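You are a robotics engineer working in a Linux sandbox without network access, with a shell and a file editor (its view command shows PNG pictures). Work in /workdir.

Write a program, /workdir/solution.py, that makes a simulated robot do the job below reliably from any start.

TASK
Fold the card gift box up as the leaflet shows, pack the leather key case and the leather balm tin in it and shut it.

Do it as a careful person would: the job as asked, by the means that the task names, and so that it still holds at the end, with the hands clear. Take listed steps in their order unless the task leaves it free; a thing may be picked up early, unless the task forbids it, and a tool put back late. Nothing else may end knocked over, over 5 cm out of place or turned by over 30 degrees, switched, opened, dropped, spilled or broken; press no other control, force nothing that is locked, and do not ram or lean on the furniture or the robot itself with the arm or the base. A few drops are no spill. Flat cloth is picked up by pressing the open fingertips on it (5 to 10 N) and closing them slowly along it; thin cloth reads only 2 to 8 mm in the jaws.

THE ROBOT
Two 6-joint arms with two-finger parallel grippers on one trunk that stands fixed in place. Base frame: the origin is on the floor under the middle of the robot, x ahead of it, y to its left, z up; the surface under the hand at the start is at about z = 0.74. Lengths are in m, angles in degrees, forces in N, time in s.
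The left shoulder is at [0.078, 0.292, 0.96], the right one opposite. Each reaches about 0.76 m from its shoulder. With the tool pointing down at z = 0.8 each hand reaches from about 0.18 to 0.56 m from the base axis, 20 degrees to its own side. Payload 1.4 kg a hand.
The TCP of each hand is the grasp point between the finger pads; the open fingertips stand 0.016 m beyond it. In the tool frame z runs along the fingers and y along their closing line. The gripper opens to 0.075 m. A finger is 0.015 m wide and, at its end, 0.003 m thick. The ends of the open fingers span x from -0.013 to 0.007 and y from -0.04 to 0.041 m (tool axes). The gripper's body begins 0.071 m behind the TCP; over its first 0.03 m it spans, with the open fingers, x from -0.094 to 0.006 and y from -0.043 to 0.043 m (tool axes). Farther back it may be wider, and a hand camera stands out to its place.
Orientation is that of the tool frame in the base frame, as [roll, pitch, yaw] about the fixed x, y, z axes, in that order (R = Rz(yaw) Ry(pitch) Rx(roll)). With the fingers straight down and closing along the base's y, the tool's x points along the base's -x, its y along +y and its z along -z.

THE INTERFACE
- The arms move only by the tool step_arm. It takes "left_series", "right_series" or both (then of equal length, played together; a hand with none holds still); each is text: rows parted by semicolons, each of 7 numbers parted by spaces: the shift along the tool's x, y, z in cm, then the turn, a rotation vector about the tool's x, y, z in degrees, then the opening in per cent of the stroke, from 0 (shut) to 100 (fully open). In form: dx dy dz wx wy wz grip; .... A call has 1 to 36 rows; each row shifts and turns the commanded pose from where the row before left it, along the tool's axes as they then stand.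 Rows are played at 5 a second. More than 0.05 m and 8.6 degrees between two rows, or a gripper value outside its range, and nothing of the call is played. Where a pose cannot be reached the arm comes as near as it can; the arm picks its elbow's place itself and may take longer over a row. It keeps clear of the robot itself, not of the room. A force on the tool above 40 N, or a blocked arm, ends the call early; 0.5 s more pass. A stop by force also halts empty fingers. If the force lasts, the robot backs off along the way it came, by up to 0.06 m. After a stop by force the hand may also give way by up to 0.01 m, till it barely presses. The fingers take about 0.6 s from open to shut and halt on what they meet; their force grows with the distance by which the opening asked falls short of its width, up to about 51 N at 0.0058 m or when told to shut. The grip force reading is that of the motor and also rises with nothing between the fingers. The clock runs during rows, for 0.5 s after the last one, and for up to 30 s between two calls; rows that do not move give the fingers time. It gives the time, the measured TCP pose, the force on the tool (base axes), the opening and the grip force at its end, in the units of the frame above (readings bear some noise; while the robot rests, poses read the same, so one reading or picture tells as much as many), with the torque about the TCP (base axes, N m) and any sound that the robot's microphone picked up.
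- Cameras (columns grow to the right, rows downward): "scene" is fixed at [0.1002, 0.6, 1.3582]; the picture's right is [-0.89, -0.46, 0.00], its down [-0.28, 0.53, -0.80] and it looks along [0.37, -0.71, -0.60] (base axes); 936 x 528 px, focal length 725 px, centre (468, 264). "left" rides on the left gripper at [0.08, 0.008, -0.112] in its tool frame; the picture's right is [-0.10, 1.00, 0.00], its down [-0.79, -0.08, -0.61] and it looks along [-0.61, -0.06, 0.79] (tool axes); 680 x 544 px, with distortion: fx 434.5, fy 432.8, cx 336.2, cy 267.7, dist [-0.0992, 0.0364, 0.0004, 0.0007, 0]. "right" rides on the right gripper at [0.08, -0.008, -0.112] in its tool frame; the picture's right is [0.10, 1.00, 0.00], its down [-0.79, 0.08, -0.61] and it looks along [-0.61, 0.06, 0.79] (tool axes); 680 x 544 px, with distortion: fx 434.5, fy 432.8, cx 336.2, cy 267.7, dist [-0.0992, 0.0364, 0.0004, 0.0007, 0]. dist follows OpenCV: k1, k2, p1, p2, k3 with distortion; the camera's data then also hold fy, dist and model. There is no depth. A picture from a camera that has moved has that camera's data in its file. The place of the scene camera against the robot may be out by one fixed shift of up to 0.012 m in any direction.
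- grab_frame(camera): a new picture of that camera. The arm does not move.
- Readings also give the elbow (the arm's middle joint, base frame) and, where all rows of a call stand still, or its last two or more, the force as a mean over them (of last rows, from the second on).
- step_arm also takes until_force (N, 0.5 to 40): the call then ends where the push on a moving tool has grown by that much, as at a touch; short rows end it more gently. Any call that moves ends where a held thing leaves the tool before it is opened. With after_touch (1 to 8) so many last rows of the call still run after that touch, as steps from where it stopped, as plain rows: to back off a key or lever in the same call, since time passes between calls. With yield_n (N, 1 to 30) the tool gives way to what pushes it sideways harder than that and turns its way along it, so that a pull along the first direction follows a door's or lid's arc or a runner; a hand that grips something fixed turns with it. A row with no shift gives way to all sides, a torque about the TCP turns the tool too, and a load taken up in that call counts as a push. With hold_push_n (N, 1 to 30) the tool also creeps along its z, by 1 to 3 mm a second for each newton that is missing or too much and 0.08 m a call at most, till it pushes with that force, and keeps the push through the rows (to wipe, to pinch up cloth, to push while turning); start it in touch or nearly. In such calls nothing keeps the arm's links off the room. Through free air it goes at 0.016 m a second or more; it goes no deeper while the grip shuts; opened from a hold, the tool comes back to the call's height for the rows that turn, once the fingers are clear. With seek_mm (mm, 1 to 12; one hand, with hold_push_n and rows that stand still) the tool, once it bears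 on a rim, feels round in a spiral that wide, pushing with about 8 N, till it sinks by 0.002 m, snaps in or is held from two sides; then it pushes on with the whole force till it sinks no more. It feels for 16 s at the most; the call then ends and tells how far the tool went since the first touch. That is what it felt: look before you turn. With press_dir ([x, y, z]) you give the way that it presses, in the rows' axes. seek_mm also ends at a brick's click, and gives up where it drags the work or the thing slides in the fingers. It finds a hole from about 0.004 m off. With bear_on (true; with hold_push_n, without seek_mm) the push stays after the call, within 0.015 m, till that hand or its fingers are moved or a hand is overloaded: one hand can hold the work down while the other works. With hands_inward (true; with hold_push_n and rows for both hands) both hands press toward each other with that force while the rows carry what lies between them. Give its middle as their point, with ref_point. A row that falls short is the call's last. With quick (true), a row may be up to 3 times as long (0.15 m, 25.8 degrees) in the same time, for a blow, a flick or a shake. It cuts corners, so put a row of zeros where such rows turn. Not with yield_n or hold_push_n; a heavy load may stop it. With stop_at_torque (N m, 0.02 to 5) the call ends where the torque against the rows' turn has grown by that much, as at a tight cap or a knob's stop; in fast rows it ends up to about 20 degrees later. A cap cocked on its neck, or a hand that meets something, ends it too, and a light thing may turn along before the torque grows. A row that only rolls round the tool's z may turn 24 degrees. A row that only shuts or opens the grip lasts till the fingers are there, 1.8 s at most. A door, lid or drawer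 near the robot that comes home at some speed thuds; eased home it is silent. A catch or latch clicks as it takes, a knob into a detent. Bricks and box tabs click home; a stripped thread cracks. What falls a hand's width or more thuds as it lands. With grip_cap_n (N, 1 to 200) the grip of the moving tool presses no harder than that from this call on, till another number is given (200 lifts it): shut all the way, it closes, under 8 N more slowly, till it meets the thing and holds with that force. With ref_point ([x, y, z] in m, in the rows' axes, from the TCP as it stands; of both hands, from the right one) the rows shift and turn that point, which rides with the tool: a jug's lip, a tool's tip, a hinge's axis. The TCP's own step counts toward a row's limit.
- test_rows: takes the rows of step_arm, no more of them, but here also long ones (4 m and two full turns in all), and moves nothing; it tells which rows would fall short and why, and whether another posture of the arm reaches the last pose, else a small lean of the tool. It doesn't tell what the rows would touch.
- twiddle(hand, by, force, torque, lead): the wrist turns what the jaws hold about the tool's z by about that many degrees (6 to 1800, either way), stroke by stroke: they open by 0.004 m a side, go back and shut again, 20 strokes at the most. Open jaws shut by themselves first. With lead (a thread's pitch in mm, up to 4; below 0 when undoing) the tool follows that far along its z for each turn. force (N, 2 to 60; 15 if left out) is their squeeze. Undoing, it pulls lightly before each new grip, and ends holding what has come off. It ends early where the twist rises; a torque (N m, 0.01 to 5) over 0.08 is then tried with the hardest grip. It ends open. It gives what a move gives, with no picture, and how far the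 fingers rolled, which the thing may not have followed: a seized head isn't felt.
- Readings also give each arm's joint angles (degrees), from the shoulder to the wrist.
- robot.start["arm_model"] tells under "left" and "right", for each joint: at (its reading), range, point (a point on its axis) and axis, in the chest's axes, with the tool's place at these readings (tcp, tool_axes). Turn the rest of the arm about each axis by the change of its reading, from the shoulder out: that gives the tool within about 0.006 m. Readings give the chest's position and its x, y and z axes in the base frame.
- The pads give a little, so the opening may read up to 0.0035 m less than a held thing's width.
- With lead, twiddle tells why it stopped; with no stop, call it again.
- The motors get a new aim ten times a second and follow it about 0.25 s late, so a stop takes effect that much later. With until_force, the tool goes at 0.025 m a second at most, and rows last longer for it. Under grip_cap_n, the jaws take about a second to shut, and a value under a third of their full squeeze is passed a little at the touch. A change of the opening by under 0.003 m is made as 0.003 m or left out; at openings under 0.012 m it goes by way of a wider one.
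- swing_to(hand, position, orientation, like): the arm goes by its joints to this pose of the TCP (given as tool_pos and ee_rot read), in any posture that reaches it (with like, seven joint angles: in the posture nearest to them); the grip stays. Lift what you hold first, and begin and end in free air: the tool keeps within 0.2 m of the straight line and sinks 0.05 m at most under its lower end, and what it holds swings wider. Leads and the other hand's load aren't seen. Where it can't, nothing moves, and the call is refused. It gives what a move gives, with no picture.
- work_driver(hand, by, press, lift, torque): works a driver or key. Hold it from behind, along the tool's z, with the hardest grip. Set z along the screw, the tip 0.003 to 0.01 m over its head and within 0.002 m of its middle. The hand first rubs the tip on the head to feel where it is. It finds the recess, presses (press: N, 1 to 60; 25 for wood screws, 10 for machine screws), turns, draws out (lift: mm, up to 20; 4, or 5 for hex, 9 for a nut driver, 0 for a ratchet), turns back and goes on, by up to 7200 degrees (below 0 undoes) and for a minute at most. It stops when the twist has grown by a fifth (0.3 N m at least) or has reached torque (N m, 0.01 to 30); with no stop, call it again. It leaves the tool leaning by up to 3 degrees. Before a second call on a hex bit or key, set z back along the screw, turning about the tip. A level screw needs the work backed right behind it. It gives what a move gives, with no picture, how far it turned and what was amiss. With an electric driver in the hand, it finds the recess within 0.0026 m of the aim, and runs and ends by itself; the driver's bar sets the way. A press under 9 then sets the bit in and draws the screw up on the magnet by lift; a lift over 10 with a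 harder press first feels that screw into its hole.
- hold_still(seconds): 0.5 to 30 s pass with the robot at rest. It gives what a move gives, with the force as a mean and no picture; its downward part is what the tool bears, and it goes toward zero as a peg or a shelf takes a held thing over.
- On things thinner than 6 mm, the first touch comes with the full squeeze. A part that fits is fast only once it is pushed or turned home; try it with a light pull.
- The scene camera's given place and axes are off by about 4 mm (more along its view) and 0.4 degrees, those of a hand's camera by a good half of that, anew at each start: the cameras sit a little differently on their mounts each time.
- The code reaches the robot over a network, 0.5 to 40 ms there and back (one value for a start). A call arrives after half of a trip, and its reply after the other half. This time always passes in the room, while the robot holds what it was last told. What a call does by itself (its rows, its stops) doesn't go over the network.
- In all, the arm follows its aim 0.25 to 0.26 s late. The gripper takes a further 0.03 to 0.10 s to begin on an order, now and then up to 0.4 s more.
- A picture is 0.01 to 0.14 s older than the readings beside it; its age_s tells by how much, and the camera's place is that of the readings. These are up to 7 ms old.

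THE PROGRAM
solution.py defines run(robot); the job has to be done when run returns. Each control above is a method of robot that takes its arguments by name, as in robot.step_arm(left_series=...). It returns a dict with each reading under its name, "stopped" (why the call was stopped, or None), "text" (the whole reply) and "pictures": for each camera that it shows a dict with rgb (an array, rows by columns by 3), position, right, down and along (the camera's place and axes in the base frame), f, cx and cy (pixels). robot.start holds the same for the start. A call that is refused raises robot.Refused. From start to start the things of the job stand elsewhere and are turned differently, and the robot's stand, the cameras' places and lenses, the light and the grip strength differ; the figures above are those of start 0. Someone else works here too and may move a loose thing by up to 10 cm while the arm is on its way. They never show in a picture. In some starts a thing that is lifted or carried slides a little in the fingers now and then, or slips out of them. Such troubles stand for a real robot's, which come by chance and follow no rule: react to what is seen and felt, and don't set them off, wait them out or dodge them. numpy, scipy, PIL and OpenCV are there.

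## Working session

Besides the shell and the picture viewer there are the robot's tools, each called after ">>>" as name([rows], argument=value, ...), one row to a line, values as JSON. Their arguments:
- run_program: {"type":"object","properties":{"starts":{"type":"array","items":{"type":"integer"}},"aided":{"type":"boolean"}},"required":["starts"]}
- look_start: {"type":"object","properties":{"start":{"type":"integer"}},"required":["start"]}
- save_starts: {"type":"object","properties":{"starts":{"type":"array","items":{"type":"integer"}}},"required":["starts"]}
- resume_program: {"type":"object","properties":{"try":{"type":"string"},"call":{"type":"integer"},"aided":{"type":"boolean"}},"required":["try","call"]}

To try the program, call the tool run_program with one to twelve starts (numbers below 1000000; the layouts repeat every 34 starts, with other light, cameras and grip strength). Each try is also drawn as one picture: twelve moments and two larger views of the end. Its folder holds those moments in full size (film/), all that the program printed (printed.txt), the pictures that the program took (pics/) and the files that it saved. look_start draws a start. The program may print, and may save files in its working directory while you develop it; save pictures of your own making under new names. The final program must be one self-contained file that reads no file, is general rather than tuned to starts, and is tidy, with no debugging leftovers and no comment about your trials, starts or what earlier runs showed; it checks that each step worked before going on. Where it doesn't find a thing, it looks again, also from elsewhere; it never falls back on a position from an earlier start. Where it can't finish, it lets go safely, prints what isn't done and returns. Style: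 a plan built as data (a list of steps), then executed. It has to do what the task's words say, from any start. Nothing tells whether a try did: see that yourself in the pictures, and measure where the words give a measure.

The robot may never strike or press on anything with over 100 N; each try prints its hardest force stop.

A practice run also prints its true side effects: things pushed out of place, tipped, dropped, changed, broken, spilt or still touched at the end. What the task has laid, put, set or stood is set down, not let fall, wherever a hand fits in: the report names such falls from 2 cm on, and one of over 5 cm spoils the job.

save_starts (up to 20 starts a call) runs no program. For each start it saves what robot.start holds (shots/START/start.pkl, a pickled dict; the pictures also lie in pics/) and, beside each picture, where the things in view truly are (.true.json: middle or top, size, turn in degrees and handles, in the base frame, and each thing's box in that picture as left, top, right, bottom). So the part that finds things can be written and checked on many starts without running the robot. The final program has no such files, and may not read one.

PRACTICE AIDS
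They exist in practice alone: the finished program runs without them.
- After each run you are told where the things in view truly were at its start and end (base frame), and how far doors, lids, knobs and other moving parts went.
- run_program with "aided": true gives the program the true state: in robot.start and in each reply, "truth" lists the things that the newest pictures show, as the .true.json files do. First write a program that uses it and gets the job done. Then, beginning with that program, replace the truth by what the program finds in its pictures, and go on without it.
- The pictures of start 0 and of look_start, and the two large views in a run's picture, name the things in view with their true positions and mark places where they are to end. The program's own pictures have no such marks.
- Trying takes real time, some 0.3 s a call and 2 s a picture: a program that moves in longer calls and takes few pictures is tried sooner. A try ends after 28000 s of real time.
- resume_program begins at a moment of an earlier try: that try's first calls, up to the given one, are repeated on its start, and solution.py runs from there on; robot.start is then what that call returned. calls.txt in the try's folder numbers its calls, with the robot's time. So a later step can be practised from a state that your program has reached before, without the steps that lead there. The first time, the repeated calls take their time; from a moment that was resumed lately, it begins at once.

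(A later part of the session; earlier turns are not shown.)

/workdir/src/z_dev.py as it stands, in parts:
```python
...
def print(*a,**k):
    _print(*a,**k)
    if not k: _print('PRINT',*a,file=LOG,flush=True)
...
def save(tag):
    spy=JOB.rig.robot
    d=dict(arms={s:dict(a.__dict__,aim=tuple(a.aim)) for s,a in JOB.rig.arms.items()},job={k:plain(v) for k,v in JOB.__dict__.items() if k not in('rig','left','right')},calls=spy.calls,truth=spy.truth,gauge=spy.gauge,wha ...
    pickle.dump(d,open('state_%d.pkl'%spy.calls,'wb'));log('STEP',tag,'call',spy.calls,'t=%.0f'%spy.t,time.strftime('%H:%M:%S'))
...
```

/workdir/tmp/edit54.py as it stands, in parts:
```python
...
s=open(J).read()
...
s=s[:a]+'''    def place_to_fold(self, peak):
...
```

```bash
cd /workdir && cat runs/059_start201/log.txt | cut -c1-190 | head -60; ls runs/059_start201/pics | head -50; cat src/e_find.py
```

```text
STEP find the blank, the leaflet and the things call 0 t=0 11:33:45
PRINT Trying to find the blank, the leaflet and the things: the blank does not show well
  10 relieve:3 L[180 -280 249] a[-1 -1 -1] F[-2 1 1] g0.0/45 | 534 -169 173  
  11 relieve:3 R[148 -23 249] a[-1 1 0] F[-1 -1 1] g0.0/44 | 534 -169 173  
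  12 back_off:5 R[148 -23 248] a[-1 1 0] F[-1 -1 1] g0.0/44 | 534 -169 173  
  14 relieve:3 R[267 316 210] a[0 1 0] F[-1 1 -1] g0.0/44 | 534 -169 173  
  15 relieve:3 L[180 -280 249] a[0 -1 0] F[0 1 1] g0.0/44 | 534 -169 173  
  16 back_off:5 L[180 -280 249] a[0 -1 0] F[0 0 0] g0.0/44 | 534 -169 173  
PRINT Trying to find the blank, the leaflet and the things: the blank does not show well
  27 relieve:3 L[129 -286 236] a[1 2 0] F[8 -2 -4] g0.0/44 | 534 -169 173  
  28 relieve:3 R[97 -27 239] a[1 -1 0] F[1 -1 0] g0.0/45 | 534 -169 173  
  29 back_off:5 R[97 -27 238] a[1 -1 0] F[0 0 0] g0.0/44 | 534 -169 173  
  31 relieve:3 R[268 316 208] a[1 0 0] F[0 1 1] g0.0/44 | 534 -169 173  
  32 relieve:3 L[129 -285 236] a[0 1 0] F[1 0 -1] g0.0/44 | 534 -169 173  
  33 back_off:5 L[129 -285 236] a[0 1 0] F[1 0 -1] g0.0/44 | 534 -169 173  
PRINT Trying to find the blank, the leaflet and the things: the blank does not show well
  44 relieve:3 L[207 -316 247] a[0 1 0] F[1 0 0] g0.0/44 | 534 -169 173  
  45 relieve:3 R[166 21 248] a[0 -1 0] F[0 1 0] g0.0/45 | 534 -169 173  
  46 back_off:5 R[166 21 248] a[0 -1 0] F[0 0 0] g0.0/44 | 534 -169 173  
  48 relieve:3 R[267 316 209] a[0 1 0] F[-1 0 0] g0.0/44 | 534 -169 173  
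  49 relieve:3 L[208 -316 247] a[0 1 0] F[1 -1 -1] g0.0/45 | 534 -169 173  
  50 back_off:5 L[208 -316 247] a[0 1 0] F[1 0 0] g0.0/44 | 534 -169 173  
PRINT Trying to find the blank, the leaflet and the things: the blank does not show well
  61 relieve:3 L[114 -347 234] a[1 1 -1] F[3 0 -2] g0.0/45 | 534 -169 173  
  62 relieve:3 R[72 31 232] a[0 -2 0] F[-8 -4 3] g0.0/45 | 534 -169 173  
  63 back_off:5 R[72 31 232] a[0 -1 0] F[-3 -1 2] g0.0/44 | 534 -169 173  
  65 relieve:3 R[266 315 209] a[1 1 0] F[1 1 -1] g0.0/44 | 534 -169 173  
  66 relieve:3 L[114 -347 235] a[1 1 -1] F[4 -1 -2] g0.0/45 | 534 -169 173  
  67 back_off:5 L[114 -347 235] a[1 1 -1] F[3 0 -2] g0.0/44 | 534 -169 173  
GAVE UP find the blank, the leaflet and the things
000_left.json
000_left.png
000_right.json
000_right.png
000_scene.json
000_scene.png
002_left.json
002_left.png
003_right.json
003_right.png
006_left.json
006_left.png
007_right.json
007_right.png
009_left.json
009_left.png
010_right.json
010_right.png
023_left.json
023_left.png
024_right.json
024_right.png
026_left.json
026_left.png
027_right.json
027_right.png
030_left.json
030_left.png
031_right.json
031_right.png
044_left.json
044_left.png
045_right.json
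045_right.png
047_left.json
047_left.png
048_right.json
048_right.png
051_left.json
051_left.png
052_right.json
052_right.png
065_left.json
065_left.png
066_right.json
066_right.png
068_left.json
068_left.png
069_right.json
069_right.png
# ---------------------------------------------------------------- finding things

Shape = namedtuple('Shape', 'length width height rounding')
THINGS = {'balm tin': Shape(52.0, 52.0, 21.0, 26.0), 'key case': Shape(100.0, 48.0, 20.0, 8.0)}
LEAFLET_WIDTH, LEAFLET_LEAN = 430.0, 30.0

# The table's near and left edges, and the middle of the leaflet's lower edge with x pointing away from the robot.
Table = namedtuple('Table', 'near left leaflet')


def plan_points(pitch, height=0.0):
    x, y = np.meshgrid(np.arange(60, 860, pitch), np.arange(-600, 660, pitch))
    return np.dstack([x, y, np.full_like(x, TABLE + height, float)])


def pale_plan(views, points):
    """The table seen from above: 1 where it is pale, -1 on wood, 0 where the views don't tell."""
    layers = np.array([view.at(view.pale, points) for view in views]) * 2 - 1
    return np.nansum(layers, 0) / np.maximum(np.isfinite(layers).sum(0), 1)


def best_match(layers, points, pattern, yaws, allowed=True):
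    """Where, and turned how, the layers of a plan agree best with the weights that pattern(x, y) gives."""
    pitch, (radius, weights) = points[0, 1, 0] - points[0, 0, 0], pattern
    x, y = np.meshgrid(*[np.arange(-(radius // pitch), radius // pitch + 1) * pitch] * 2)
    best = (-np.inf, None)
    for yaw in yaws:
        kernels = weights(x * cos(yaw) + y * sin(yaw), y * cos(yaw) - x * sin(yaw))
        score = sum(cv2.filter2D(np.nan_to_num(layer).astype(np.float32), -1, kernel.astype(np.float32),
                                 borderType=cv2.BORDER_CONSTANT) for layer, kernel in zip(layers, kernels))
        score = np.where(allowed, score, -np.inf)
        spot = np.unravel_index(score.argmax(), score.shape)
        if score[spot] > best[0]:
            best = (score[spot], on_table(*points[spot][:2], yaw))
    return best


def mean_over(region):
    return region / max(region.sum(), 1)


def beyond_blank(x, y):
    """How far points of the box's frame lie outside the flat blank; below 0 inside."""
    blank = np.zeros((800, 800), np.uint8)
    for outline in OUTLINES.values():
        cv2.fillPoly(blank, [np.int32(outline[:, :2] + 400)], 1)
    blank = cv2.morphologyEx(blank, cv2.MORPH_CLOSE, np.ones((7, 7), np.uint8))
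    depth = cv2.distanceTransform(1 - blank, cv2.DIST_L2, 3) - cv2.distanceTransform(blank, cv2.DIST_L2, 3)
    return sample(depth, np.dstack([x, y]) + 400)


def blank_weights(x, y):
    beyond = beyond_blank(x, y)
    return [mean_over(beyond < 0) + mean_over((beyond < 0) & (beyond > -30)) - 2 * mean_over((beyond > 0) & (beyond < 30))]


def leaflet_weights(x, y):
    face = (x > 0) & (x < 50) & (abs(y) < LEAFLET_WIDTH / 2)
    return [mean_over(face) - mean_over((x > -35) & (x < 12) & (abs(y) < LEAFLET_WIDTH / 2 + 45) & ~face)]


def case_weights(x, y):
    from_seam = np.maximum(abs(x) - 45, abs(y) - 18.5)
    return [0.35 * (mean_over(from_seam < -3) - mean_over(abs(from_seam - 28) < 4)),
            0.65 * (mean_over(abs(from_seam) < 1.6) - mean_over(abs(abs(from_seam) - 6) < 2))]


def tin_weights(x, y):
    radius = np.hypot(x, y)
    return [0.8 * (mean_over(radius < 21.5) - mean_over((radius > 23) & (radius < 33)))]


def find_blank(views):
    """The flat blank, roughly, from cameras that may look some degrees off. None if it doesn't show."""
    points = plan_points(6)
    plan = pale_plan(views, points)
    score, place = best_match([plan], points, (330, blank_weights), range(0, 360, 6))
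    if score < 1.0:
        return None
    ends = [Box(place @ shift(z=CARD / 2) @ turn(Z, flip, np.array([0, 52, 0.0]))) for flip in (0, 180)]
    return max(ends, key=lambda box: sum(fit_box(view, box, (0.01, 0.01), (15, 5), {}, FAR_SEARCH).share**2
                                         for view in views))


def find_table(views, blank):
    """The table's edges and the leaflet, with the flat blank left out. None if they don't show."""
    points = plan_points(4)
    plan = pale_plan(views, points) * (beyond_blank(*carry(inv(blank.place), points)[..., :2].transpose(2, 0, 1)) > 22)
    x, y = points[0, :, 0], points[:, 0, 1]
    near = x[np.cumsum(plan[abs(y) < 380].sum(0) * (x < 480)).argmax()]
    left = y[np.cumsum(-plan[:, (x > near + 30) & (x < near + 300)].sum(1) - 0.1).argmax()]
    allowed = (points[..., 0] > near + 250) & (abs(points[..., 1]) < 350)
    score, leaflet = best_match([plan], points, (270, leaflet_weights), range(-24, 25, 2), allowed)
    return Table(near, left, leaflet) if score > 0.9 else None


def find_thing(view, name, table, height=0.0):
    """The key case or the tin in a picture, and how well it matches, from 0 to 1."""
    points = plan_points(2, THINGS[name].height + height)
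    allowed = (points[..., 0] > table.near) & (points[..., 1] < table.left) & (to_leaflet(table, points) > 15)
    if name == 'balm tin':
        label = cv2.morphologyEx(ramp(-view.redness, 0.45, 0.65), cv2.MORPH_CLOSE, np.ones((17, 17), np.uint8))
        return best_match([view.at(label, points)], points, (40, tin_weights), [0], allowed)
    bright = cv2.morphologyEx(np.log(view.light + 3), cv2.MORPH_TOPHAT, np.ones((11, 11), np.uint8))
    layers = [view.at(layer, points) for layer in (ramp(view.redness, 0.04, 0.2), ramp(bright, 0.1, 0.5))]
    rough = yaw_of(best_match(layers, points, (92, case_weights), range(0, 180, 6), allowed)[1])
    return best_match(layers, points, (92, case_weights), rough + np.arange(-3, 4, 1.5), allowed)


def to_leaflet(table, points):
    """How far points lie from the leaflet; below 0 behind its face."""
    x, y, z = np.moveaxis(carry(inv(table.leaflet), points), -1, 0)
    ahead, beside = z * sin(LEAFLET_LEAN) - x * cos(LEAFLET_LEAN), abs(y) - LEAFLET_WIDTH / 2 - 25
    return np.where(beside > 0, np.hypot(np.maximum(ahead, 0), beside), ahead)


def to_thing(name, place, points):
    """How far points lie from the key case or the tin, seen from above."""
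    length, width, _, rounding = THINGS[name]
    beyond = np.abs(carry(inv(place), points)[:, :2]) - np.array([length, width]) / 2 + rounding
    return norm(np.maximum(beyond, 0), axis=1) - rounding


class Silhouette:
    """Rates a box by how well it covers what is pale on the table, and no wood, in a picture."""

    SCALE = 4

    def __init__(self, view, table, things):
        rows, columns = np.array(view.hidden.shape) // self.SCALE
        pixels = (np.dstack(np.meshgrid(np.arange(columns), np.arange(rows))) + 0.5) * self.SCALE - 0.5
        rays, eye = view.rays(pixels), view.camera[:3, 3]
        ground = eye + rays * ((TABLE - eye[2]) / np.minimum(rays[..., 2], -0.02))[..., None]
        on_wood = ((ground[..., 0] > table.near + 12) & (ground[..., 1] < table.left - 15) & (ground[..., 1] > -560)
                   & (carry(inv(table.leaflet), ground)[..., 0] < -15))
        shown = sample(view.hidden, pixels, 1) == 0
        for name, place in things.items():
            shown &= norm(np.cross(carry(place, 10 * Z) - eye, rays), axis=-1) > THINGS[name].length / 2 + 12
        pale = cv2.resize(view.pale, (columns, rows), interpolation=cv2.INTER_AREA)
        self.view, self.votes = view, np.float32((pale * on_wood - (1 - pale)) * shown)

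    def cover(self, box):
        mask, outlines = np.zeros(self.votes.shape, np.uint8), box.outlines()
        pixels = ((self.view.project(np.vstack(outlines)) + 0.5) / self.SCALE - 0.5).clip(-2000, 2000)
        for polygon in np.split(np.int32(pixels * 16), np.cumsum([len(outline) for outline in outlines])[:-1]):
            cv2.fillPoly(mask, [polygon], 1, shift=4)
        return mask

    def score(self, box):
        return float((self.votes * self.cover(box)).sum())

    def misfit(self, box):
        """The share of the box, and of what is pale, that lies well off the other."""
        cover = self.cover(box) > 0
        wrong = np.uint8(np.where(cover, self.votes < -0.5, self.votes > 0.5))
        return cv2.erode(wrong, np.ones((3, 3), np.uint8)).sum() / max((self.votes > 0.5).sum(), 1500)


def rim_votes(view, box):
    """For each point of the box's outlines that should show, how well it meets an edge in the picture."""
    edges = visible_edges(view, box, view.camera)
    if not len(edges.owner):
        return np.zeros(1)
    least = np.full(len(edges.owner), 0.12)
    offset, found = nearest_edges(np.log(view.light + 8), view.hidden, edges.pixels, edges.normals, 8, least < 0, least)
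    return found * np.exp(-(offset / 5)**2) - 0.25


def search_box(view, silhouette, box, spread, names, rng):
    """The box that covers the silhouette best; spread is that of its x, y and turn and of the named creases."""
    middle = carry(inv(box.place), box.corners().mean(0)) * (1, 1, 0)

    def state(x):
        x = x * spread
        return box.at(box.place @ shift(x[0], x[1]) @ turn(Z, x[2], middle)).bent(
            {name: min(max(box.angles[name] + by, 0), 102) for name, by in zip(names, x[3:])})

    def merit(x):
        return silhouette.score(state(x)) - 12 * np.log1p(x**2).sum()

    best, scatter = np.zeros(len(spread)), np.eye(len(spread)) * 3
    for _ in range(10):
        tries = np.vstack([best, rng.multivariate_normal(best, scatter, 70)])
        tries = tries[np.argsort([-merit(x) for x in tries])[:12]]
        scatter = 0.25 * scatter + 0.75 * (tries - best).T @ (tries - best) / len(tries)
        best = tries[:6].mean(0)
    for k in range(3, len(spread)):
        reach = min(3 * spread[k], 60) // 4
        tries = [best + np.eye(len(spread))[k] * by / spread[k] for by in np.arange(-reach, reach + 1) * 4]
        best = max(tries, key=lambda x: merit(x) + 3 * rim_votes(view, state(x)).sum())
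    return state(best)


def track_box(view, silhouette, box, place_spread, angle_spreads):
    """Searches about the box as it was known for the one that the picture shows, in more ways while few edges are met."""
    names, rng, fits = list(angle_spreads), np.random.default_rng(0), []
    for of_place, of_angles in ((1, 1), (0.25, 2), (1, 0.3), (1.5, 2), (0.6, 1.5)):
        spread = np.r_[np.array([place_spread[0], *place_spread]) * of_place, np.array([*angle_spreads.values()]) * of_angles]
        found = search_box(view, silhouette, box, spread, names, rng)
        fits.append(fit_box(view, found, (3, 1), (0.7, 0.2), dict.fromkeys(names, 3.0), (12, 8, 5, 3, 3)))
        fits += [fit_box(view, start, (8, 3), (0.7, 0.2), dict.fromkeys(names, 8.0), (20, 12, 8, 5, 3, 3))
                 for start in [box.at(found.place), found.at(box.place)] + [box] * (len(fits) == 1)]
        scores = np.array([(silhouette.score(fit.box), rim_votes(view, fit.box).sum()) for fit in fits])
        scores = scores / np.maximum(scores.max(0), (500, 60))
        best = fits[np.argmax([fit.share for fit in fits] + scores @ (5, 0.8))].box
        if rim_votes(view, best).mean() > 0.4 and silhouette.misfit(best) < 0.02:
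            break
    return best
```

View /workdir/runs/059_start174/film.png

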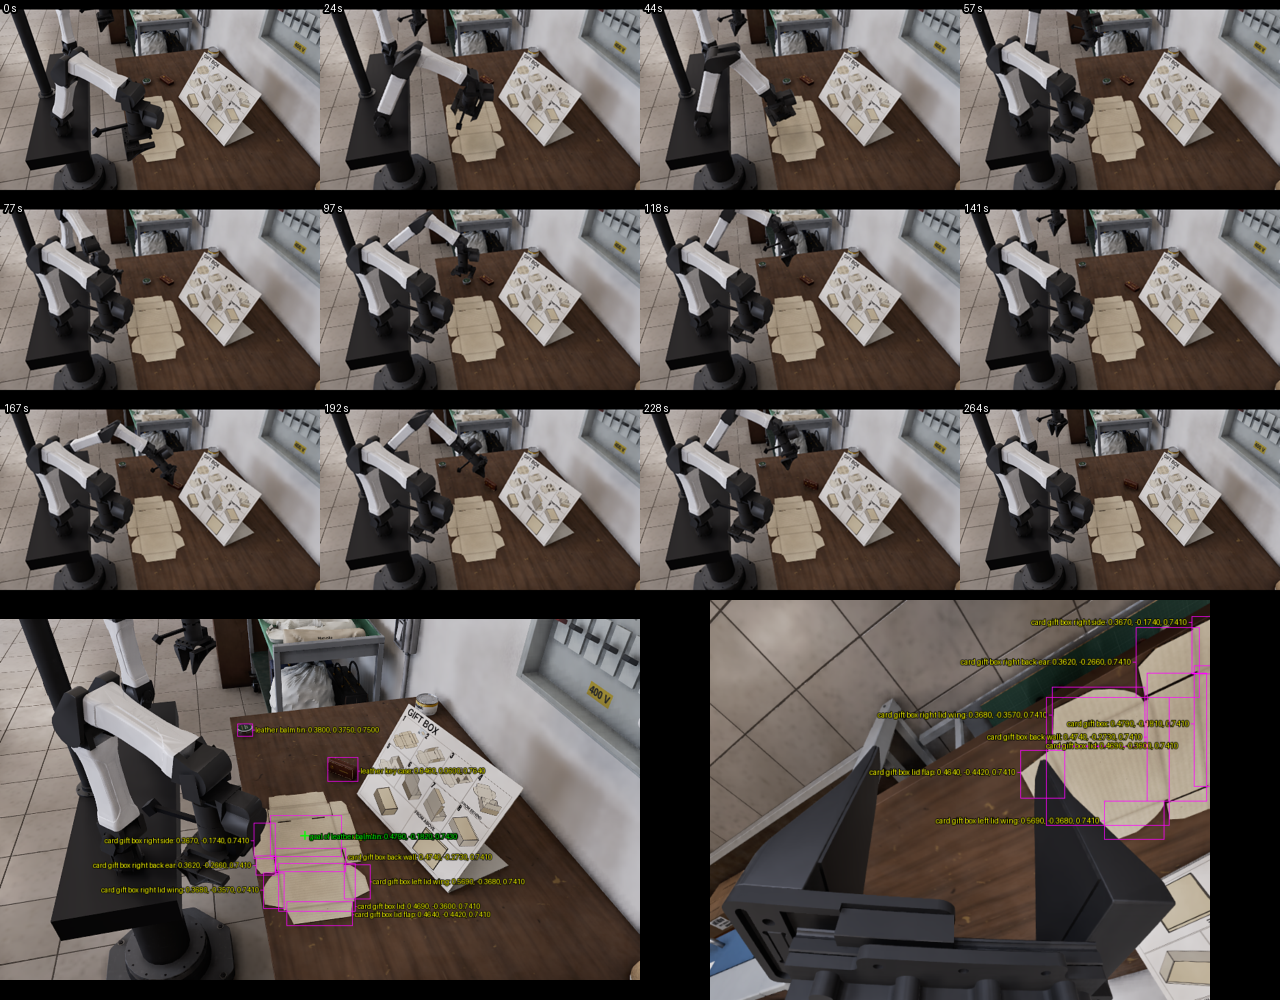

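```bash
cd /workdir && python3 - <<'E'
from PIL import Image
import glob
def sheet(fs,out,w=3,s=(510,408)):
    im=Image.new('RGB',(s[0]*w,s[1]*((len(fs)+w-1)//w)))
    for i,f in enumerate(fs): im.paste(Image.open(f).convert('RGB').resize(s),(i%w*s[0],i//w*s[1]))
    im.save(out)
d='runs/059_start201/pics/'
sheet([d+f for f in ['000_scene.png','006_left.png','007_right.png','009_left.png','010_right.png','031_right.png']],'tmp/s201.png')
fs=sorted(glob.glob('runs/059_start174/pics/*_left.png'));print(fs)
sheet(fs[-9:],'tmp/s174.png')
E
cat src/f_job.py
```

```text
['runs/059_start174/pics/000_left.png', 'runs/059_start174/pics/002_left.png', 'runs/059_start174/pics/006_left.png', 'runs/059_start174/pics/009_left.png', 'runs/059_start174/pics/038_left.png', 'runs/059_start174/pics/041_left.png', 'runs/059_start174/pics/043_left.png', 'runs/059_start174/pics/046_left.png', 'runs/059_start174/pics/048_left.png', 'runs/059_start174/pics/051_left.png', 'runs/059_start174/pics/053_left.png', 'runs/059_start174/pics/056_left.png', 'runs/059_start174/pics/059_left.png', 'runs/059_start174/pics/072_left.png', 'runs/059_start174/pics/075_left.png', 'runs/059_start174/pics/092_left.png', 'runs/059_start174/pics/095_left.png', 'runs/059_start174/pics/097_left.png', 'runs/059_start174/pics/116_left.png', 'runs/059_start174/pics/118_left.png', 'runs/059_start174/pics/122_left.png', 'runs/059_start174/pics/139_left.png', 'runs/059_start174/pics/142_left.png', 'runs/059_start174/pics/144_left.png', 'runs/059_start174/pics/146_left.png', 'runs/059_start174/pics/148_left.png', 'runs/059_start174/pics/151_left.png']
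# ---------------------------------------------------------------- the workplace

PLATE = (np.array([-100, -470, 780]), np.array([130, 470, 880]))      # under the robot's shoulders
PLACE_SPREAD = np.array([15, 15, 3.0])
SIGHT = unit((-0.4, 0, 0.92))           # in the tool's axes, the middle of what the fingers leave free of a picture
OVERVIEWS = [((300, 330, 1000), 190, 8), ((300, 150, 1000), 180, 5), ((390, 130, 990), 100, 10)]
MISFIT = 0.1                            # a box that fits a picture worse than this is not the one it shows
STANDING = ('side+', 'side-', 'back', 'wing+', 'wing-', 'flap')         # panels that nothing holds where they were folded to

Stance = namedtuple('Stance', 'arm q bend')
Sight = namedtuple('Sight', 'stance camera whiten')


def sights_of(views, blank):
    """Where the cameras were against the flat blank, and how surely, in the views that show it well."""
    model_doubt = np.diag([0.5] * 3 + [0.1] * 3)**2
    fits = [(view, fit_box(view, blank, (0.01, 0.01), (15, 5), {}, FAR_SEARCH)) for view in views]
    return [Sight(view.stance, inv(blank.place) @ fit.camera, inv(np.linalg.cholesky(fit.scatter[3:9, 3:9] + model_doubt)))
            for view, fit in fits if fit.share > 0.62]


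def fit_flaws(arms, sights, place):
    """Finds the arms' flaws. Returns the blank's place and how badly the sights agree."""
    def placed(x):
        return place @ shift(x[-3], x[-2]) @ turn(Z, x[-1])

    def misses(x):
        parts = []
        for (arm, q, bend), camera, whiten in sights:
            flaws = x[15 * arms.index(arm):][:15]
            parts.append(whiten @ untwist(inv(placed(x) @ camera) @ arm.pose_at(q, bend, flaws) @ arm.mount(flaws)))
        return np.r_[np.ravel(parts), x / np.r_[np.tile(FLAW_SPREAD, len(arms)), PLACE_SPREAD]]

    x = np.zeros(15 * len(arms) + 3)
    miss = misses(x)
    slopes = np.array([(misses(step) - miss) / 1e-3 for step in np.eye(len(x)) * 1e-3]).T
    for round_ in range(6):
        weight = np.ones(len(miss)) if round_ < 2 else 1 / np.sqrt(1 + (miss / 2.5)**2)
        x = x - np.linalg.lstsq(slopes * weight[:, None], miss * weight, rcond=None)[0]
        miss = misses(x)
    for i, arm in enumerate(arms):
        arm.flaws = x[15 * i:][:15]
        arm.aim = arm.aim._replace(pose=arm.pose_at(arm.goal))
    return placed(x), np.sqrt(np.mean(miss[:-len(x)]**2))


def between_arms(left, right):
    """How much room is left between the arms, with the hands at these poses."""
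    clouds = []
    for side, T in (('left', left), ('right', right)):
        parts = arm_parts(side, T, 20)
        clouds.append([np.vstack(parts[:2]), np.vstack([filled(part) for part in parts[2:6]]),
                       np.vstack([filled(part) for part in parts[6:]])])
    needed = ((20, 28, 40), (28, 40, 45), (40, 45, 45))
    return min(cKDTree(ours).query(theirs)[0].min() - needed[i][k]
               for i, ours in enumerate(clouds[0]) for k, theirs in enumerate(clouds[1]))


def looking(side, point, height, *how):
    """The hand, so high over the table, whose camera has the point well in view."""
    T = hand_pose((0, 0, TABLE + height), *how)
    eye, sight = (T @ lens_mount(side))[:3, 3], T[:3, :3] @ SIGHT
    return shift(*(point - eye - sight * (point[2] - eye[2]) / sight[2])[:2]) @ T


def homeward(arm, point):
    return bearing(*(shoulder(arm.side) - point)[:2])


class Bench:
    """The robot at its table, with what it knows of the things on it."""

    def __init__(self, robot):
        self.rig = Rig(robot)
        self.left, self.right = self.rig.left, self.rig.right
        self.box, self.table, self.things = None, None, {}
        self.attempt = 0

    def other(self, arm):
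        return self.right if arm is self.left else self.left

    def room(self, arm, T, gap=STROKE):
        """How much room, in mm or degrees, a pose leaves to the arm's limits, the robot, the table and the leaflet."""
        q, margin = arm.joints_for(T)
        if margin < 0:
            return margin
        parts = arm_parts(arm.side, T, gap)
        points = np.vstack([filled(part) for part in parts[2:6]] + parts[:2] + parts[7:])
        read = carry(link_poses(arm.side, q)[-1] @ inv(T), points)
        plate = norm(np.maximum(np.maximum(PLATE[0] - read, read - PLATE[1]), 0), axis=1).min() - 34
        off = read - shoulder(arm.side)
        plate = min(plate, np.hypot(norm(off[:, :2], axis=1), np.maximum(off[:, 2] - 40, 0) * 1.5).min() - 85)
        leaflet = to_leaflet(self.table, points).min() - 10 if self.table else np.inf
        return min(2 * margin, plate, leaflet, 2 * (np.vstack(parts[2:])[:, 2].min() - TABLE - 6))

    def roomiest(self, arm, options, poses_for, beside=(), enough=12.0):
        """The first option whose poses leave enough room, else the one that leaves the most; and that room.

        beside lists poses that the other hand takes meanwhile.
        """
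        best, most = None, -np.inf
        for option in options:
            least = np.inf
            for T in poses_for(option):
                least = min(least, self.room(arm, T))
                for U in beside:
                    if least > most:
                        least = min(least, between_arms(*((T, U) if arm is self.left else (U, T))))
                if least <= most:
                    break
            if least > most:
                best, most = option, least
            if most >= enough:
                break
        return best, most

    def choose(self, arm, options, poses_for, beside=(), enough=12.0):
        """The roomiest option. After failed attempts it may cut a little into the margins."""
        option, room = self.roomiest(arm, options, poses_for, beside, enough)
        if room < -2 * min(self.attempt, 3):
            raise Failure('the %s hand cannot reach there' % arm.side)
        return option

    def over(self, arm, T, height):
        """The pose lifted to a height above the table, and drawn in or out as far as the reach asks."""
        rise = max(TABLE + height - T[2, 3], 0)
        inward = unit((shoulder(arm.side) - T[:3, 3]) * (1, 1, 0))
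        poses = [pose(rise * (Z + share * inward)) @ T for share in (0, 0.15, -0.15, 0.3, -0.3, 0.5)]
        return max(poses, key=lambda U: min(self.room(arm, U), 10))

    def travel(self, arm, T, gap=None):
        """A way that rises, swings over what stands on the table and comes down on T."""
        way, height = Way(arm), max(100, self.box.top + 35) if self.box else 230
        way.to(self.over(arm, way.last.pose, height), push=0 * Z)
        return way.swing(self.over(arm, T, height), gap).to(T)

    def park(self, *arms):
        homes = {arm: hand_pose((230, 450 * SIGN[arm.side], 950), 180 + 40 * SIGN[arm.side]) for arm in arms}
        ways = [self.travel(arm, T) for arm, T in homes.items() if apart(arm.aim.pose, T)[0] > 30]
        if ways:
            self.rig.play(*ways)
        for arm in arms:
            self.rig.realign(arm)

    def hover(self, arm, point, heading=None, height=135.0):
        """Parks the other hand and brings this one's camera over a point, turned as near to heading as it reaches."""
        heading = homeward(arm, point) if heading is None else heading
        height = max(height, self.box.top + 30)
        options = [(heading + by, dip) for by in (0, 25, -25, 50, -50, 90, -90, 135, -135, 180) for dip in (0, 12, 24, 36)]
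        how = self.choose(arm, options, lambda how: [looking(arm.side, point, height, *how)])
        self.park(self.other(arm))
        self.rig.play(self.travel(arm, looking(arm.side, point, height, *how), STROKE).wait(2), grip_cap_n=SQUEEZE)
        self.rig.realign(arm)

    def view(self, arm):
        view = View(self.rig.picture(arm.side), arm.pose @ arm.mount())
        view.stance = Stance(arm, arm.q, arm.bend)
        own = hand_parts(arm.side, arm.gap)[:3] + [block((9,), (-62, 62), (-105, -80))]
        view.hide([carry(arm.pose, part) for part in own], 12)
        other = self.other(arm)
        view.hide(arm_parts(other.side, other.pose, other.gap), 15)
        return view

    def overview(self):
        """Pictures of the whole table from both hands, from other places at each attempt."""
        arms, views = (self.left, self.right), []
        aside = np.array([(0, 0, 0), (50, 0, -10), (-25, 40, 0), (70, 60, -15)])[self.attempt % 4]
        for tip, heading, dip in OVERVIEWS:
            self.rig.play(*[self.travel(arm, hand_pose((tip + aside) * (1, SIGN[arm.side], 1), heading * SIGN[arm.side], dip),
                                        0).wait(2) for arm in arms])
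            views += [self.view(arm) for arm in arms]
        return views

    def survey_poses(self, arm, count=8):
        """Poses as unlike as can be from which the hand's camera sees the blank."""
        rng, middle, found = np.random.default_rng(1 + self.attempt), carry(self.box.place, (0, 30, 0)), []
        for _ in range(1500):
            how = homeward(arm, middle) + rng.uniform(-110, 110), rng.uniform(-30, 35), rng.uniform(-35, 35)
            if hand_pose((0, 0, 0), *how)[2, :3] @ SIGHT < -0.55:
                T = looking(arm.side, middle + np.r_[rng.uniform(-60, 60, 2), 0], rng.uniform(85, 140), *how)
                if self.room(arm, T) > 25:
                    found.append(T)
            if len(found) == 50:
                break
        if len(found) < count:
            raise Failure('the %s hand cannot look at the blank' % arm.side)
        joints = np.array([arm.joints_for(T)[0] for T in found])
        scaled, picks = joints / joints.std(0), [int(joints[:, 5].argmin())]
        while len(picks) < count:
            picks.append(int(norm(scaled[:, None] - scaled[picks], axis=2).min(1).argmax()))
        return [found[i] for i in sorted(picks, key=lambda i: joints[i, 5])]

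    def calibrate(self, sights, overview):
        """Learns from the sights where the hands truly are, and then where the blank, the table and the leaflet lie."""
        if len(sights) < 2:
            raise Failure('the blank does not show well')
        place, miss = fit_flaws([self.left, self.right], sights, self.box.place)
        for view in overview:
            arm, q, bend = view.stance
            view.camera = arm.pose_at(q, bend) @ arm.mount()
        self.box = Box(place)
        self.table = find_table(overview, self.box)
        if self.table is None:
            raise Failure('the leaflet does not show')
        return miss

    def survey(self):
        """Finds everything on the table, and calibrates the arms by looking at the flat blank from many sides."""
        self.box = None
        overview = self.overview()
        self.box = find_blank(overview)
        if self.box is None:
            raise Failure('the blank does not show')
        sights = sights_of(overview, self.box)
        self.calibrate(sights, overview)
        for arm in (self.right, self.left):
            self.park(self.other(arm))
            views = []
            for T in self.survey_poses(arm):
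                self.rig.play((Way(arm).swing(T) if views else self.travel(arm, T, STROKE)).wait(2))
                views.append(self.view(arm))
            more = sights_of(views, self.box)
            if len(more) < 5:
                raise Failure('the blank does not show well')
            sights += more
            arm.lens = lens_offset(views, arm.side, arm.gap)
        if self.calibrate(sights, overview) > 2.5:
            raise Failure('the views of the blank disagree')
        for name in THINGS:
            score, place = max((find_thing(view, name, self.table) for view in overview), key=lambda match: match[0])
            if score > 0.28:
                self.things[name] = place

    def find(self, name, height=0.0):
        """Looks for a thing from near by: where it was last seen, then all over the table."""
        points = [self.things.pop(name)[:3, 3]] if name in self.things else []
        points += [np.array([self.table.near + x, y, TABLE]) for y in (300, 130, 400, -40) for x in (110, 260)]
        for _ in range(len(points) + 3):
            point = points.pop(0)
            self.hover(self.left, point)
            score, place = find_thing(self.view(self.left), name, self.table, height)
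            if score > 0.4 and norm((place[:3, 3] - point)[:2]) < 70:
                self.things[name] = place
                return place
            if score > 0.33 and norm((place[:3, 3] - point)[:2]) > 30:
                points.insert(0, place[:3, 3])
            else:
                points.append(point)
        raise Failure('the %s does not show' % name)

    def look(self, arm, boxes, spread, creases):
        """Searches a hand's picture about each of the boxes. Takes the best find if it fits, and tells whether."""
        view = self.view(arm)
        silhouette = Silhouette(view, self.table, self.things)
        seen = max((track_box(view, silhouette, box, spread, creases) for box in boxes), key=silhouette.score)
        if silhouette.misfit(seen) > MISFIT / 4:
            more = {name: 12.0 for name in STANDING if seen.angles[name] > 20} | creases
            other = track_box(view, silhouette, seen, (15, 5), more)
            if silhouette.misfit(other) < silhouette.misfit(seen) / 3:
                seen, creases = other, more
        if silhouette.misfit(seen) > MISFIT or silhouette.score(seen) < 500:
            return False
        news = {name: seen.angles[name] - self.box.angles[name] for name in creases}
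        self.box = seen.bent({name: self.box.angles[name] + by * ramp(abs(by), 0, 16) for name, by in news.items()})
        return True

    def inspect(self, arm, creases=(), heading=None, doubt=12.0, alike=()):
        """Measures where the box lies and how far the named creases are bent; alike lists other likely sets of angles."""
        def middle():
            return np.mean([self.box.middle] + [carry(self.box.panels()[name], OUTLINES[name].mean(0)) for name in creases], 0)

        self.hover(arm, middle(), heading, 155)
        if not self.look(arm, [self.box.bent(angles) for angles in ({}, *alike)], (10, 3), dict.fromkeys(creases, doubt)):
            self.relocate(creases, arm)
            self.hover(arm, middle(), heading, 155)
            self.look(arm, [self.box], (10, 3), dict.fromkeys(creases, doubt))

    def relocate(self, creases, first):
        """Looks for the box from high up and from several sides, in case it was moved or has tipped."""
        middle = self.box.corners().mean(0)
        restings = ('base', 'back') if 20 < self.box.angles['back'] < 70 else ('base',)
        for reach in (0, 100, -100):
            for arm in (first, self.other(first)):
                self.hover(arm, middle + reach * SIGN[arm.side] * Y, height=220)
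                if self.look(arm, [self.box.at(self.box.place, resting) for resting in restings], (35, 10),
                             dict.fromkeys(creases, 30.0)):
                    return
        raise Failure('the box does not show as it should')
```

View /workdir/tmp/s201.png

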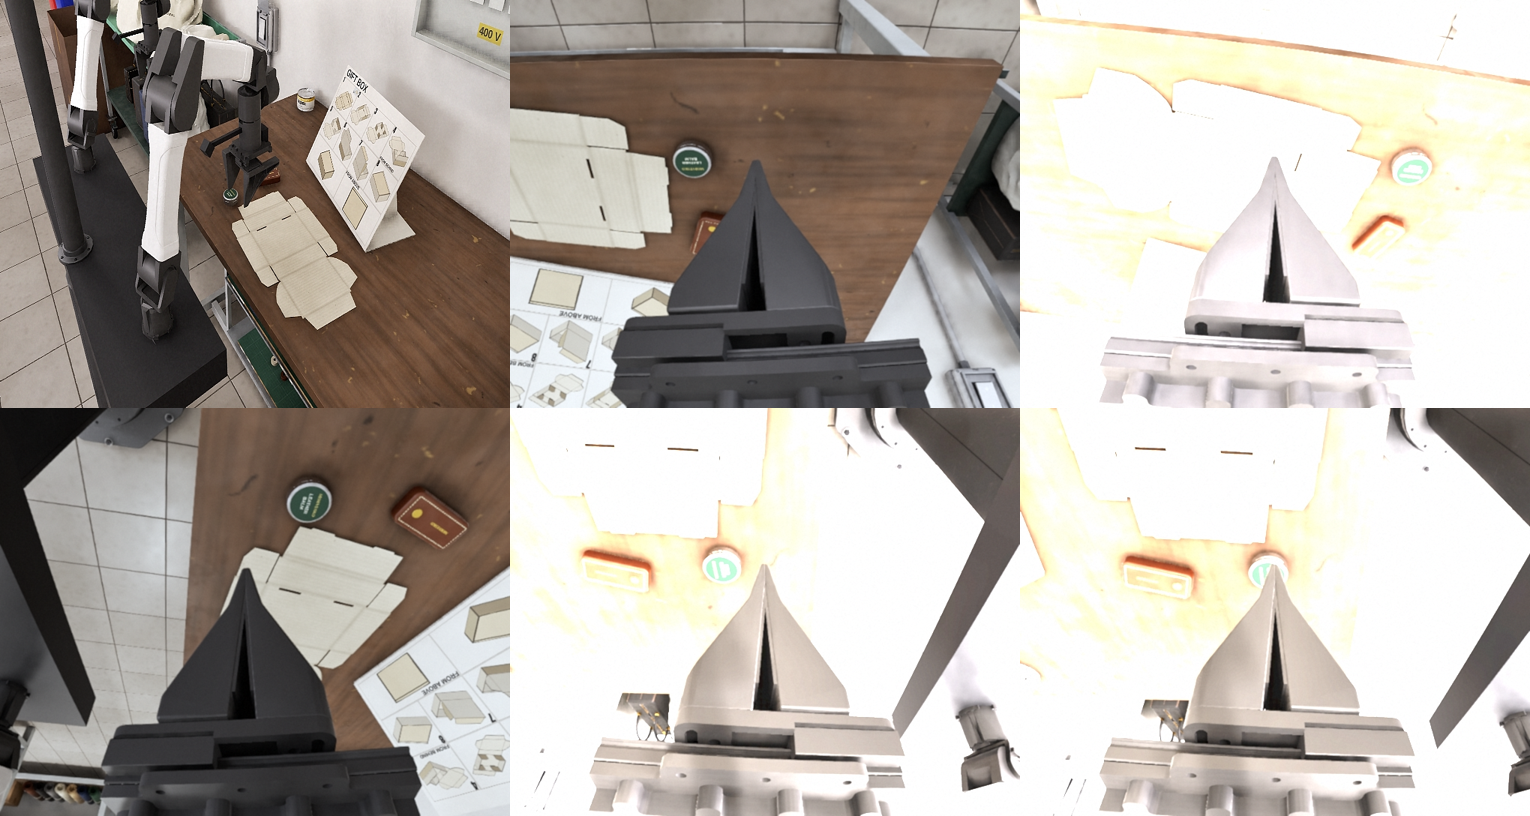

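```bash
cd /workdir && python3 - <<'E'
from PIL import Image
import glob,numpy as np,os,re
def sheet(fs,out,w=3,s=(510,408)):
    im=Image.new('RGB',(s[0]*w,s[1]*((len(fs)+w-1)//w)))
    for i,f in enumerate(fs): im.paste(Image.open(f).convert('RGB').resize(s),(i%w*s[0],i//w*s[1]))
    im.save(out)
d='runs/059_start201/pics/'
sheet([d+f for f in ['000_right.png','000_left.png','003_right.png']]+['runs/058_start167/pics/'+f for f in ['000_right.png','000_left.png','003_right.png']],'tmp/s201.png')
rows=[]
for d in sorted(glob.glob('runs/05[0-9]_start*')):
    for side,f in (('right','007_right.png'),('left','006_left.png')):
        p=d+'/pics/'+f
        if not os.path.exists(p): continue
        a=np.asarray(Image.open(p).convert('RGB')).astype(float)
        a0=np.asarray(Image.open(d+'/pics/000_%s.png'%side).convert('RGB')).astype(float)
        grip=a[470:500,260:420].mean()
        rows.append((grip,d[5:],side,a.mean(),(a.min(2)>250).mean(),a0.mean()))
rows.sort(reverse=True)
print(len(rows))
for r in rows[:14]+rows[-6:]: print('%.0f %s %s mean %.0f sat %.2f first %.0f'%r)
E
cat runs/059_start201/pics/007_right.json | head -40; sed -n 1,80p src/d_see.py
```

```text
186
238 059_start201 right mean 243 sat 0.52 first 244
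83 056_start92 left mean 138 sat 0.05 first 110
80 056_start93 left mean 118 sat 0.00 first 105
77 059_start183 left mean 112 sat 0.01 first 92
77 059_start201 left mean 123 sat 0.00 first 113
77 058_start153 left mean 108 sat 0.00 first 101
76 059_start180 left mean 120 sat 0.00 first 105
75 050_start31 left mean 113 sat 0.01 first 98
75 057_start114 left mean 112 sat 0.00 first 93
75 057_start118 right mean 123 sat 0.00 first 121
75 056_start99 right mean 121 sat 0.06 first 113
75 059_start189 left mean 119 sat 0.00 first 97
74 050_start20 left mean 127 sat 0.05 first 111
71 057_start118 left mean 113 sat 0.00 first 103
19 055_start58 right mean 84 sat 0.00 first 75
18 057_start127 right mean 87 sat 0.00 first 75
17 058_start146 right mean 99 sat 0.00 first 83
16 053_start33 right mean 86 sat 0.00 first 88
12 054_start15 right mean 92 sat 0.00 first 79
12 058_start167 right mean 79 sat 0.00 first 73
{"position": [0.2112, -0.1564, 1.1193], "right": [-0.0994, 0.995, -0.0074], "down": [0.7244, 0.0774, 0.6851], "along": [0.6823, 0.0627, -0.7284], "f": 434.5, "cx": 336.2, "cy": 267.7, "fy": 432.8, "dist": [-0.0992, 0.0364, 0.0004, 0.0007, 0], "model": "radial", "age_s": 0.02}# ---------------------------------------------------------------- seeing

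FINGER = np.array([(x, y, z) for x0, x1, thick, z in ((-5, 5, 2.3, 0), (-9, 6, 2.6, -3), (-30, 6, 6.3, -27),
                                                      (-75, 6, 22, -70), (-94, 6, 22, -86))
                   for x in (x0, x1) for y in (0, thick)], float)
FINGER_EDGES = [((5.7, 2.3, -2.7), (6.2, 6.35, -27.2), 14), ((4.7, 0.6, -0.2), (4.7, 2.0, -0.2), 8),
                ((2.7, 0, -0.2), (-4.3, 0, -0.2), 6), ((-9.2, 0, -3.2), (-24.1, 0, -22.2), 14)]
FAR_SEARCH = (50, 40, 30, 20, 12, 8, 5, 3, 3)         # how far to look for an edge, round by round, in pixels
SLOTS = [[(x0, -64), (x0, -59.4), (x1, -59.4), (x1, -64)] for x0, x1 in ((29.5, 66), (-66, -29.5))]


def hand_parts(side, gap):
    """Convex parts that make up a hand: the fingers, the body, the wrist, the camera's arm and the camera."""
    finger, y = FINGER + (0, gap / 2, 0), 8 * SIGN[side]
    return [finger, finger * (1, -1, 1), block((-94, 6), (-43, 43), (-116, -86)),
            block((-75, -13), (-31, 31), (-215, -116)), block((0, 85), (y - 9, y + 9), (-143, -127)),
            block((68, 100), (y - 15, y + 15), (-149, -115))]


def arm_parts(side, hand, gap):
    """Convex parts that make up an arm, in the base frame."""
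    links = link_poses(side, solve_joints(side, hand)[0])
    return [carry(hand, part) for part in hand_parts(side, gap)] + [
        carry(links[1], block((-45, 45), (-45, 45), (-40, 300))), carry(links[2], block((-95, -5), (-40, 40), (0, 270))),
        carry(links[3], block((-45, 45), (-40, 40), (-30, 110)))]


def filled(part):
    """A convex part's corners and points between them."""
    first, second = np.triu_indices(len(part), 1)
    return np.vstack([part] + [part[first] + share * (part[second] - part[first]) for share in (.25, .5, .75)])


class View:
    """A picture, the pose of its camera, and a mask of what the robot hides in it.

    redness counts from the tint of the table's wood; pale is 1 where something of a less red hue shows, such as
    card in light or shade. The wood's hue is the one that is common and has much that is paler beside it.
    """

    def __init__(self, picture, camera):
        self.rgb = picture['rgb']
        self.focal = np.array([picture['f'], picture.get('fy', picture['f'])])
        self.centre = np.array([picture['cx'], picture['cy']]) - 0.5
        self.distortion = np.array(picture.get('dist', np.zeros(5)), float)
        self.camera = camera
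        self.hidden = np.zeros(self.rgb.shape[:2], np.uint8)
        red, self.light, blue = cv2.split(cv2.GaussianBlur(self.rgb.astype(np.float32), (0, 0), 0.8))
        tint = cv2.GaussianBlur(np.log((red + 3) / (self.light + 3)), (0, 0), 0.8)
        hue = tint - 0.6 * cv2.GaussianBlur(np.log((self.light + 3) / (blue + 3)), (0, 0), 0.8)
        counts, hues = np.histogram(hue[self.light > 22], 45, (-0.15, 0.3))
        paler = np.convolve(counts, [0] * 9 + [1] * 9)[:len(counts)]
        wood = hues[(np.convolve(counts, (1, 2, 3, 2, 1), 'same') * paler).argmax()] + 0.005
        self.redness = tint - np.median(tint[abs(hue - wood) < 0.02])
        self.pale = ramp(wood - hue, 0.05, 0.105)

    def project(self, points, camera=None):
        seen = carry(inv(self.camera if camera is None else camera), points)
        flat = seen[..., :2] / np.maximum(seen[..., 2:], 1.0)
        r2 = np.minimum((flat**2).sum(-1, keepdims=True), 2.0)
        k1, k2 = self.distortion[:2]
        return flat * (1 + k1 * r2 + k2 * r2**2) * self.focal + self.centre

    def rays(self, pixels):
        bent = flat = (np.asarray(pixels, float) - self.centre) / self.focal
        k1, k2 = self.distortion[:2]
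        for _ in range(6):
            r2 = np.minimum((flat**2).sum(-1, keepdims=True), 2.0)
            flat = bent / (1 + k1 * r2 + k2 * r2**2)
        return unit(np.concatenate([flat, np.ones_like(flat[..., :1])], -1) @ self.camera[:3, :3].T)

    def at(self, image, points):
        """What a layer of the picture holds where these points show; NaN where they don't."""
        pixels = self.project(points)
        shown = (sample(self.hidden, pixels, 1) == 0) & (carry(inv(self.camera), points)[..., 2] > 40)
        return np.where(shown, sample(image, pixels), np.nan)

    def hide(self, parts, margin):
        mask = np.zeros_like(self.hidden)
        for part in parts:
```

View /workdir/tmp/s201.png

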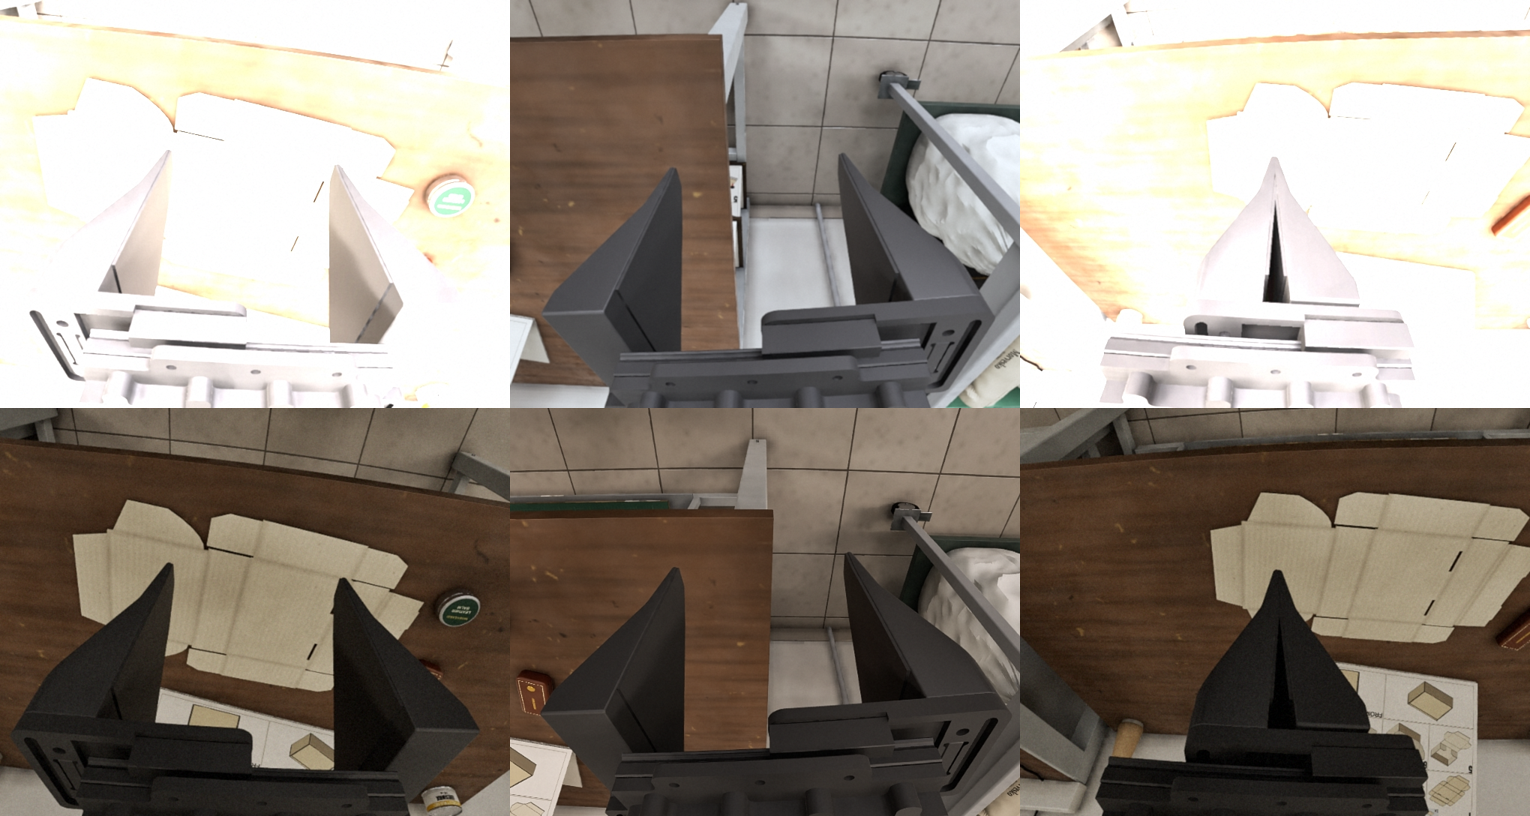

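>>> save_starts(starts=[201,300,301,302,303,304,305,306,307,308,309,310,311,312,313,314,315,316,317,318])

```text
shots/201: start.pkl, pics/000_scene.true.json, pics/000_right.true.json, pics/000_left.true.json
shots/300: start.pkl, pics/000_scene.true.json, pics/000_right.true.json, pics/000_left.true.json
shots/301: start.pkl, pics/000_scene.true.json, pics/000_right.true.json, pics/000_left.true.json
shots/302: start.pkl, pics/000_scene.true.json, pics/000_right.true.json, pics/000_left.true.json
shots/303: start.pkl, pics/000_scene.true.json, pics/000_right.true.json, pics/000_left.true.json
shots/304: start.pkl, pics/000_scene.true.json, pics/000_right.true.json, pics/000_left.true.json
shots/305: start.pkl, pics/000_scene.true.json, pics/000_right.true.json, pics/000_left.true.json
shots/306: start.pkl, pics/000_scene.true.json, pics/000_right.true.json, pics/000_left.true.json
shots/307: start.pkl, pics/000_scene.true.json, pics/000_right.true.json, pics/000_left.true.json
shots/308: start.pkl, pics/000_scene.true.json, pics/000_right.true.json, pics/000_left.true.json
shots/309: start.pkl, pics/000_scene.true.json, pics/000_right.true.json, pics/000_left.true.json
shots/310: start.pkl, pics/000_scene.true.json, pics/000_right.true.json, pics/000_left.true.json
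shots/311: start.pkl, pics/000_scene.true.json, pics/000_right.true.json, pics/000_left.true.json
shots/312: start.pkl, pics/000_scene.true.json, pics/000_right.true.json, pics/000_left.true.json
shots/313: start.pkl, pics/000_scene.true.json, pics/000_right.true.json, pics/000_left.true.json
shots/314: start.pkl, pics/000_scene.true.json, pics/000_right.true.json, pics/000_left.true.json
shots/315: start.pkl, pics/000_scene.true.json, pics/000_right.true.json, pics/000_left.true.json
shots/316: start.pkl, pics/000_scene.true.json, pics/000_right.true.json, pics/000_left.true.json
shots/317: start.pkl, pics/000_scene.true.json, pics/000_right.true.json, pics/000_left.true.json
shots/318: start.pkl, pics/000_scene.true.json, pics/000_right.true.json, pics/000_left.true.json
```

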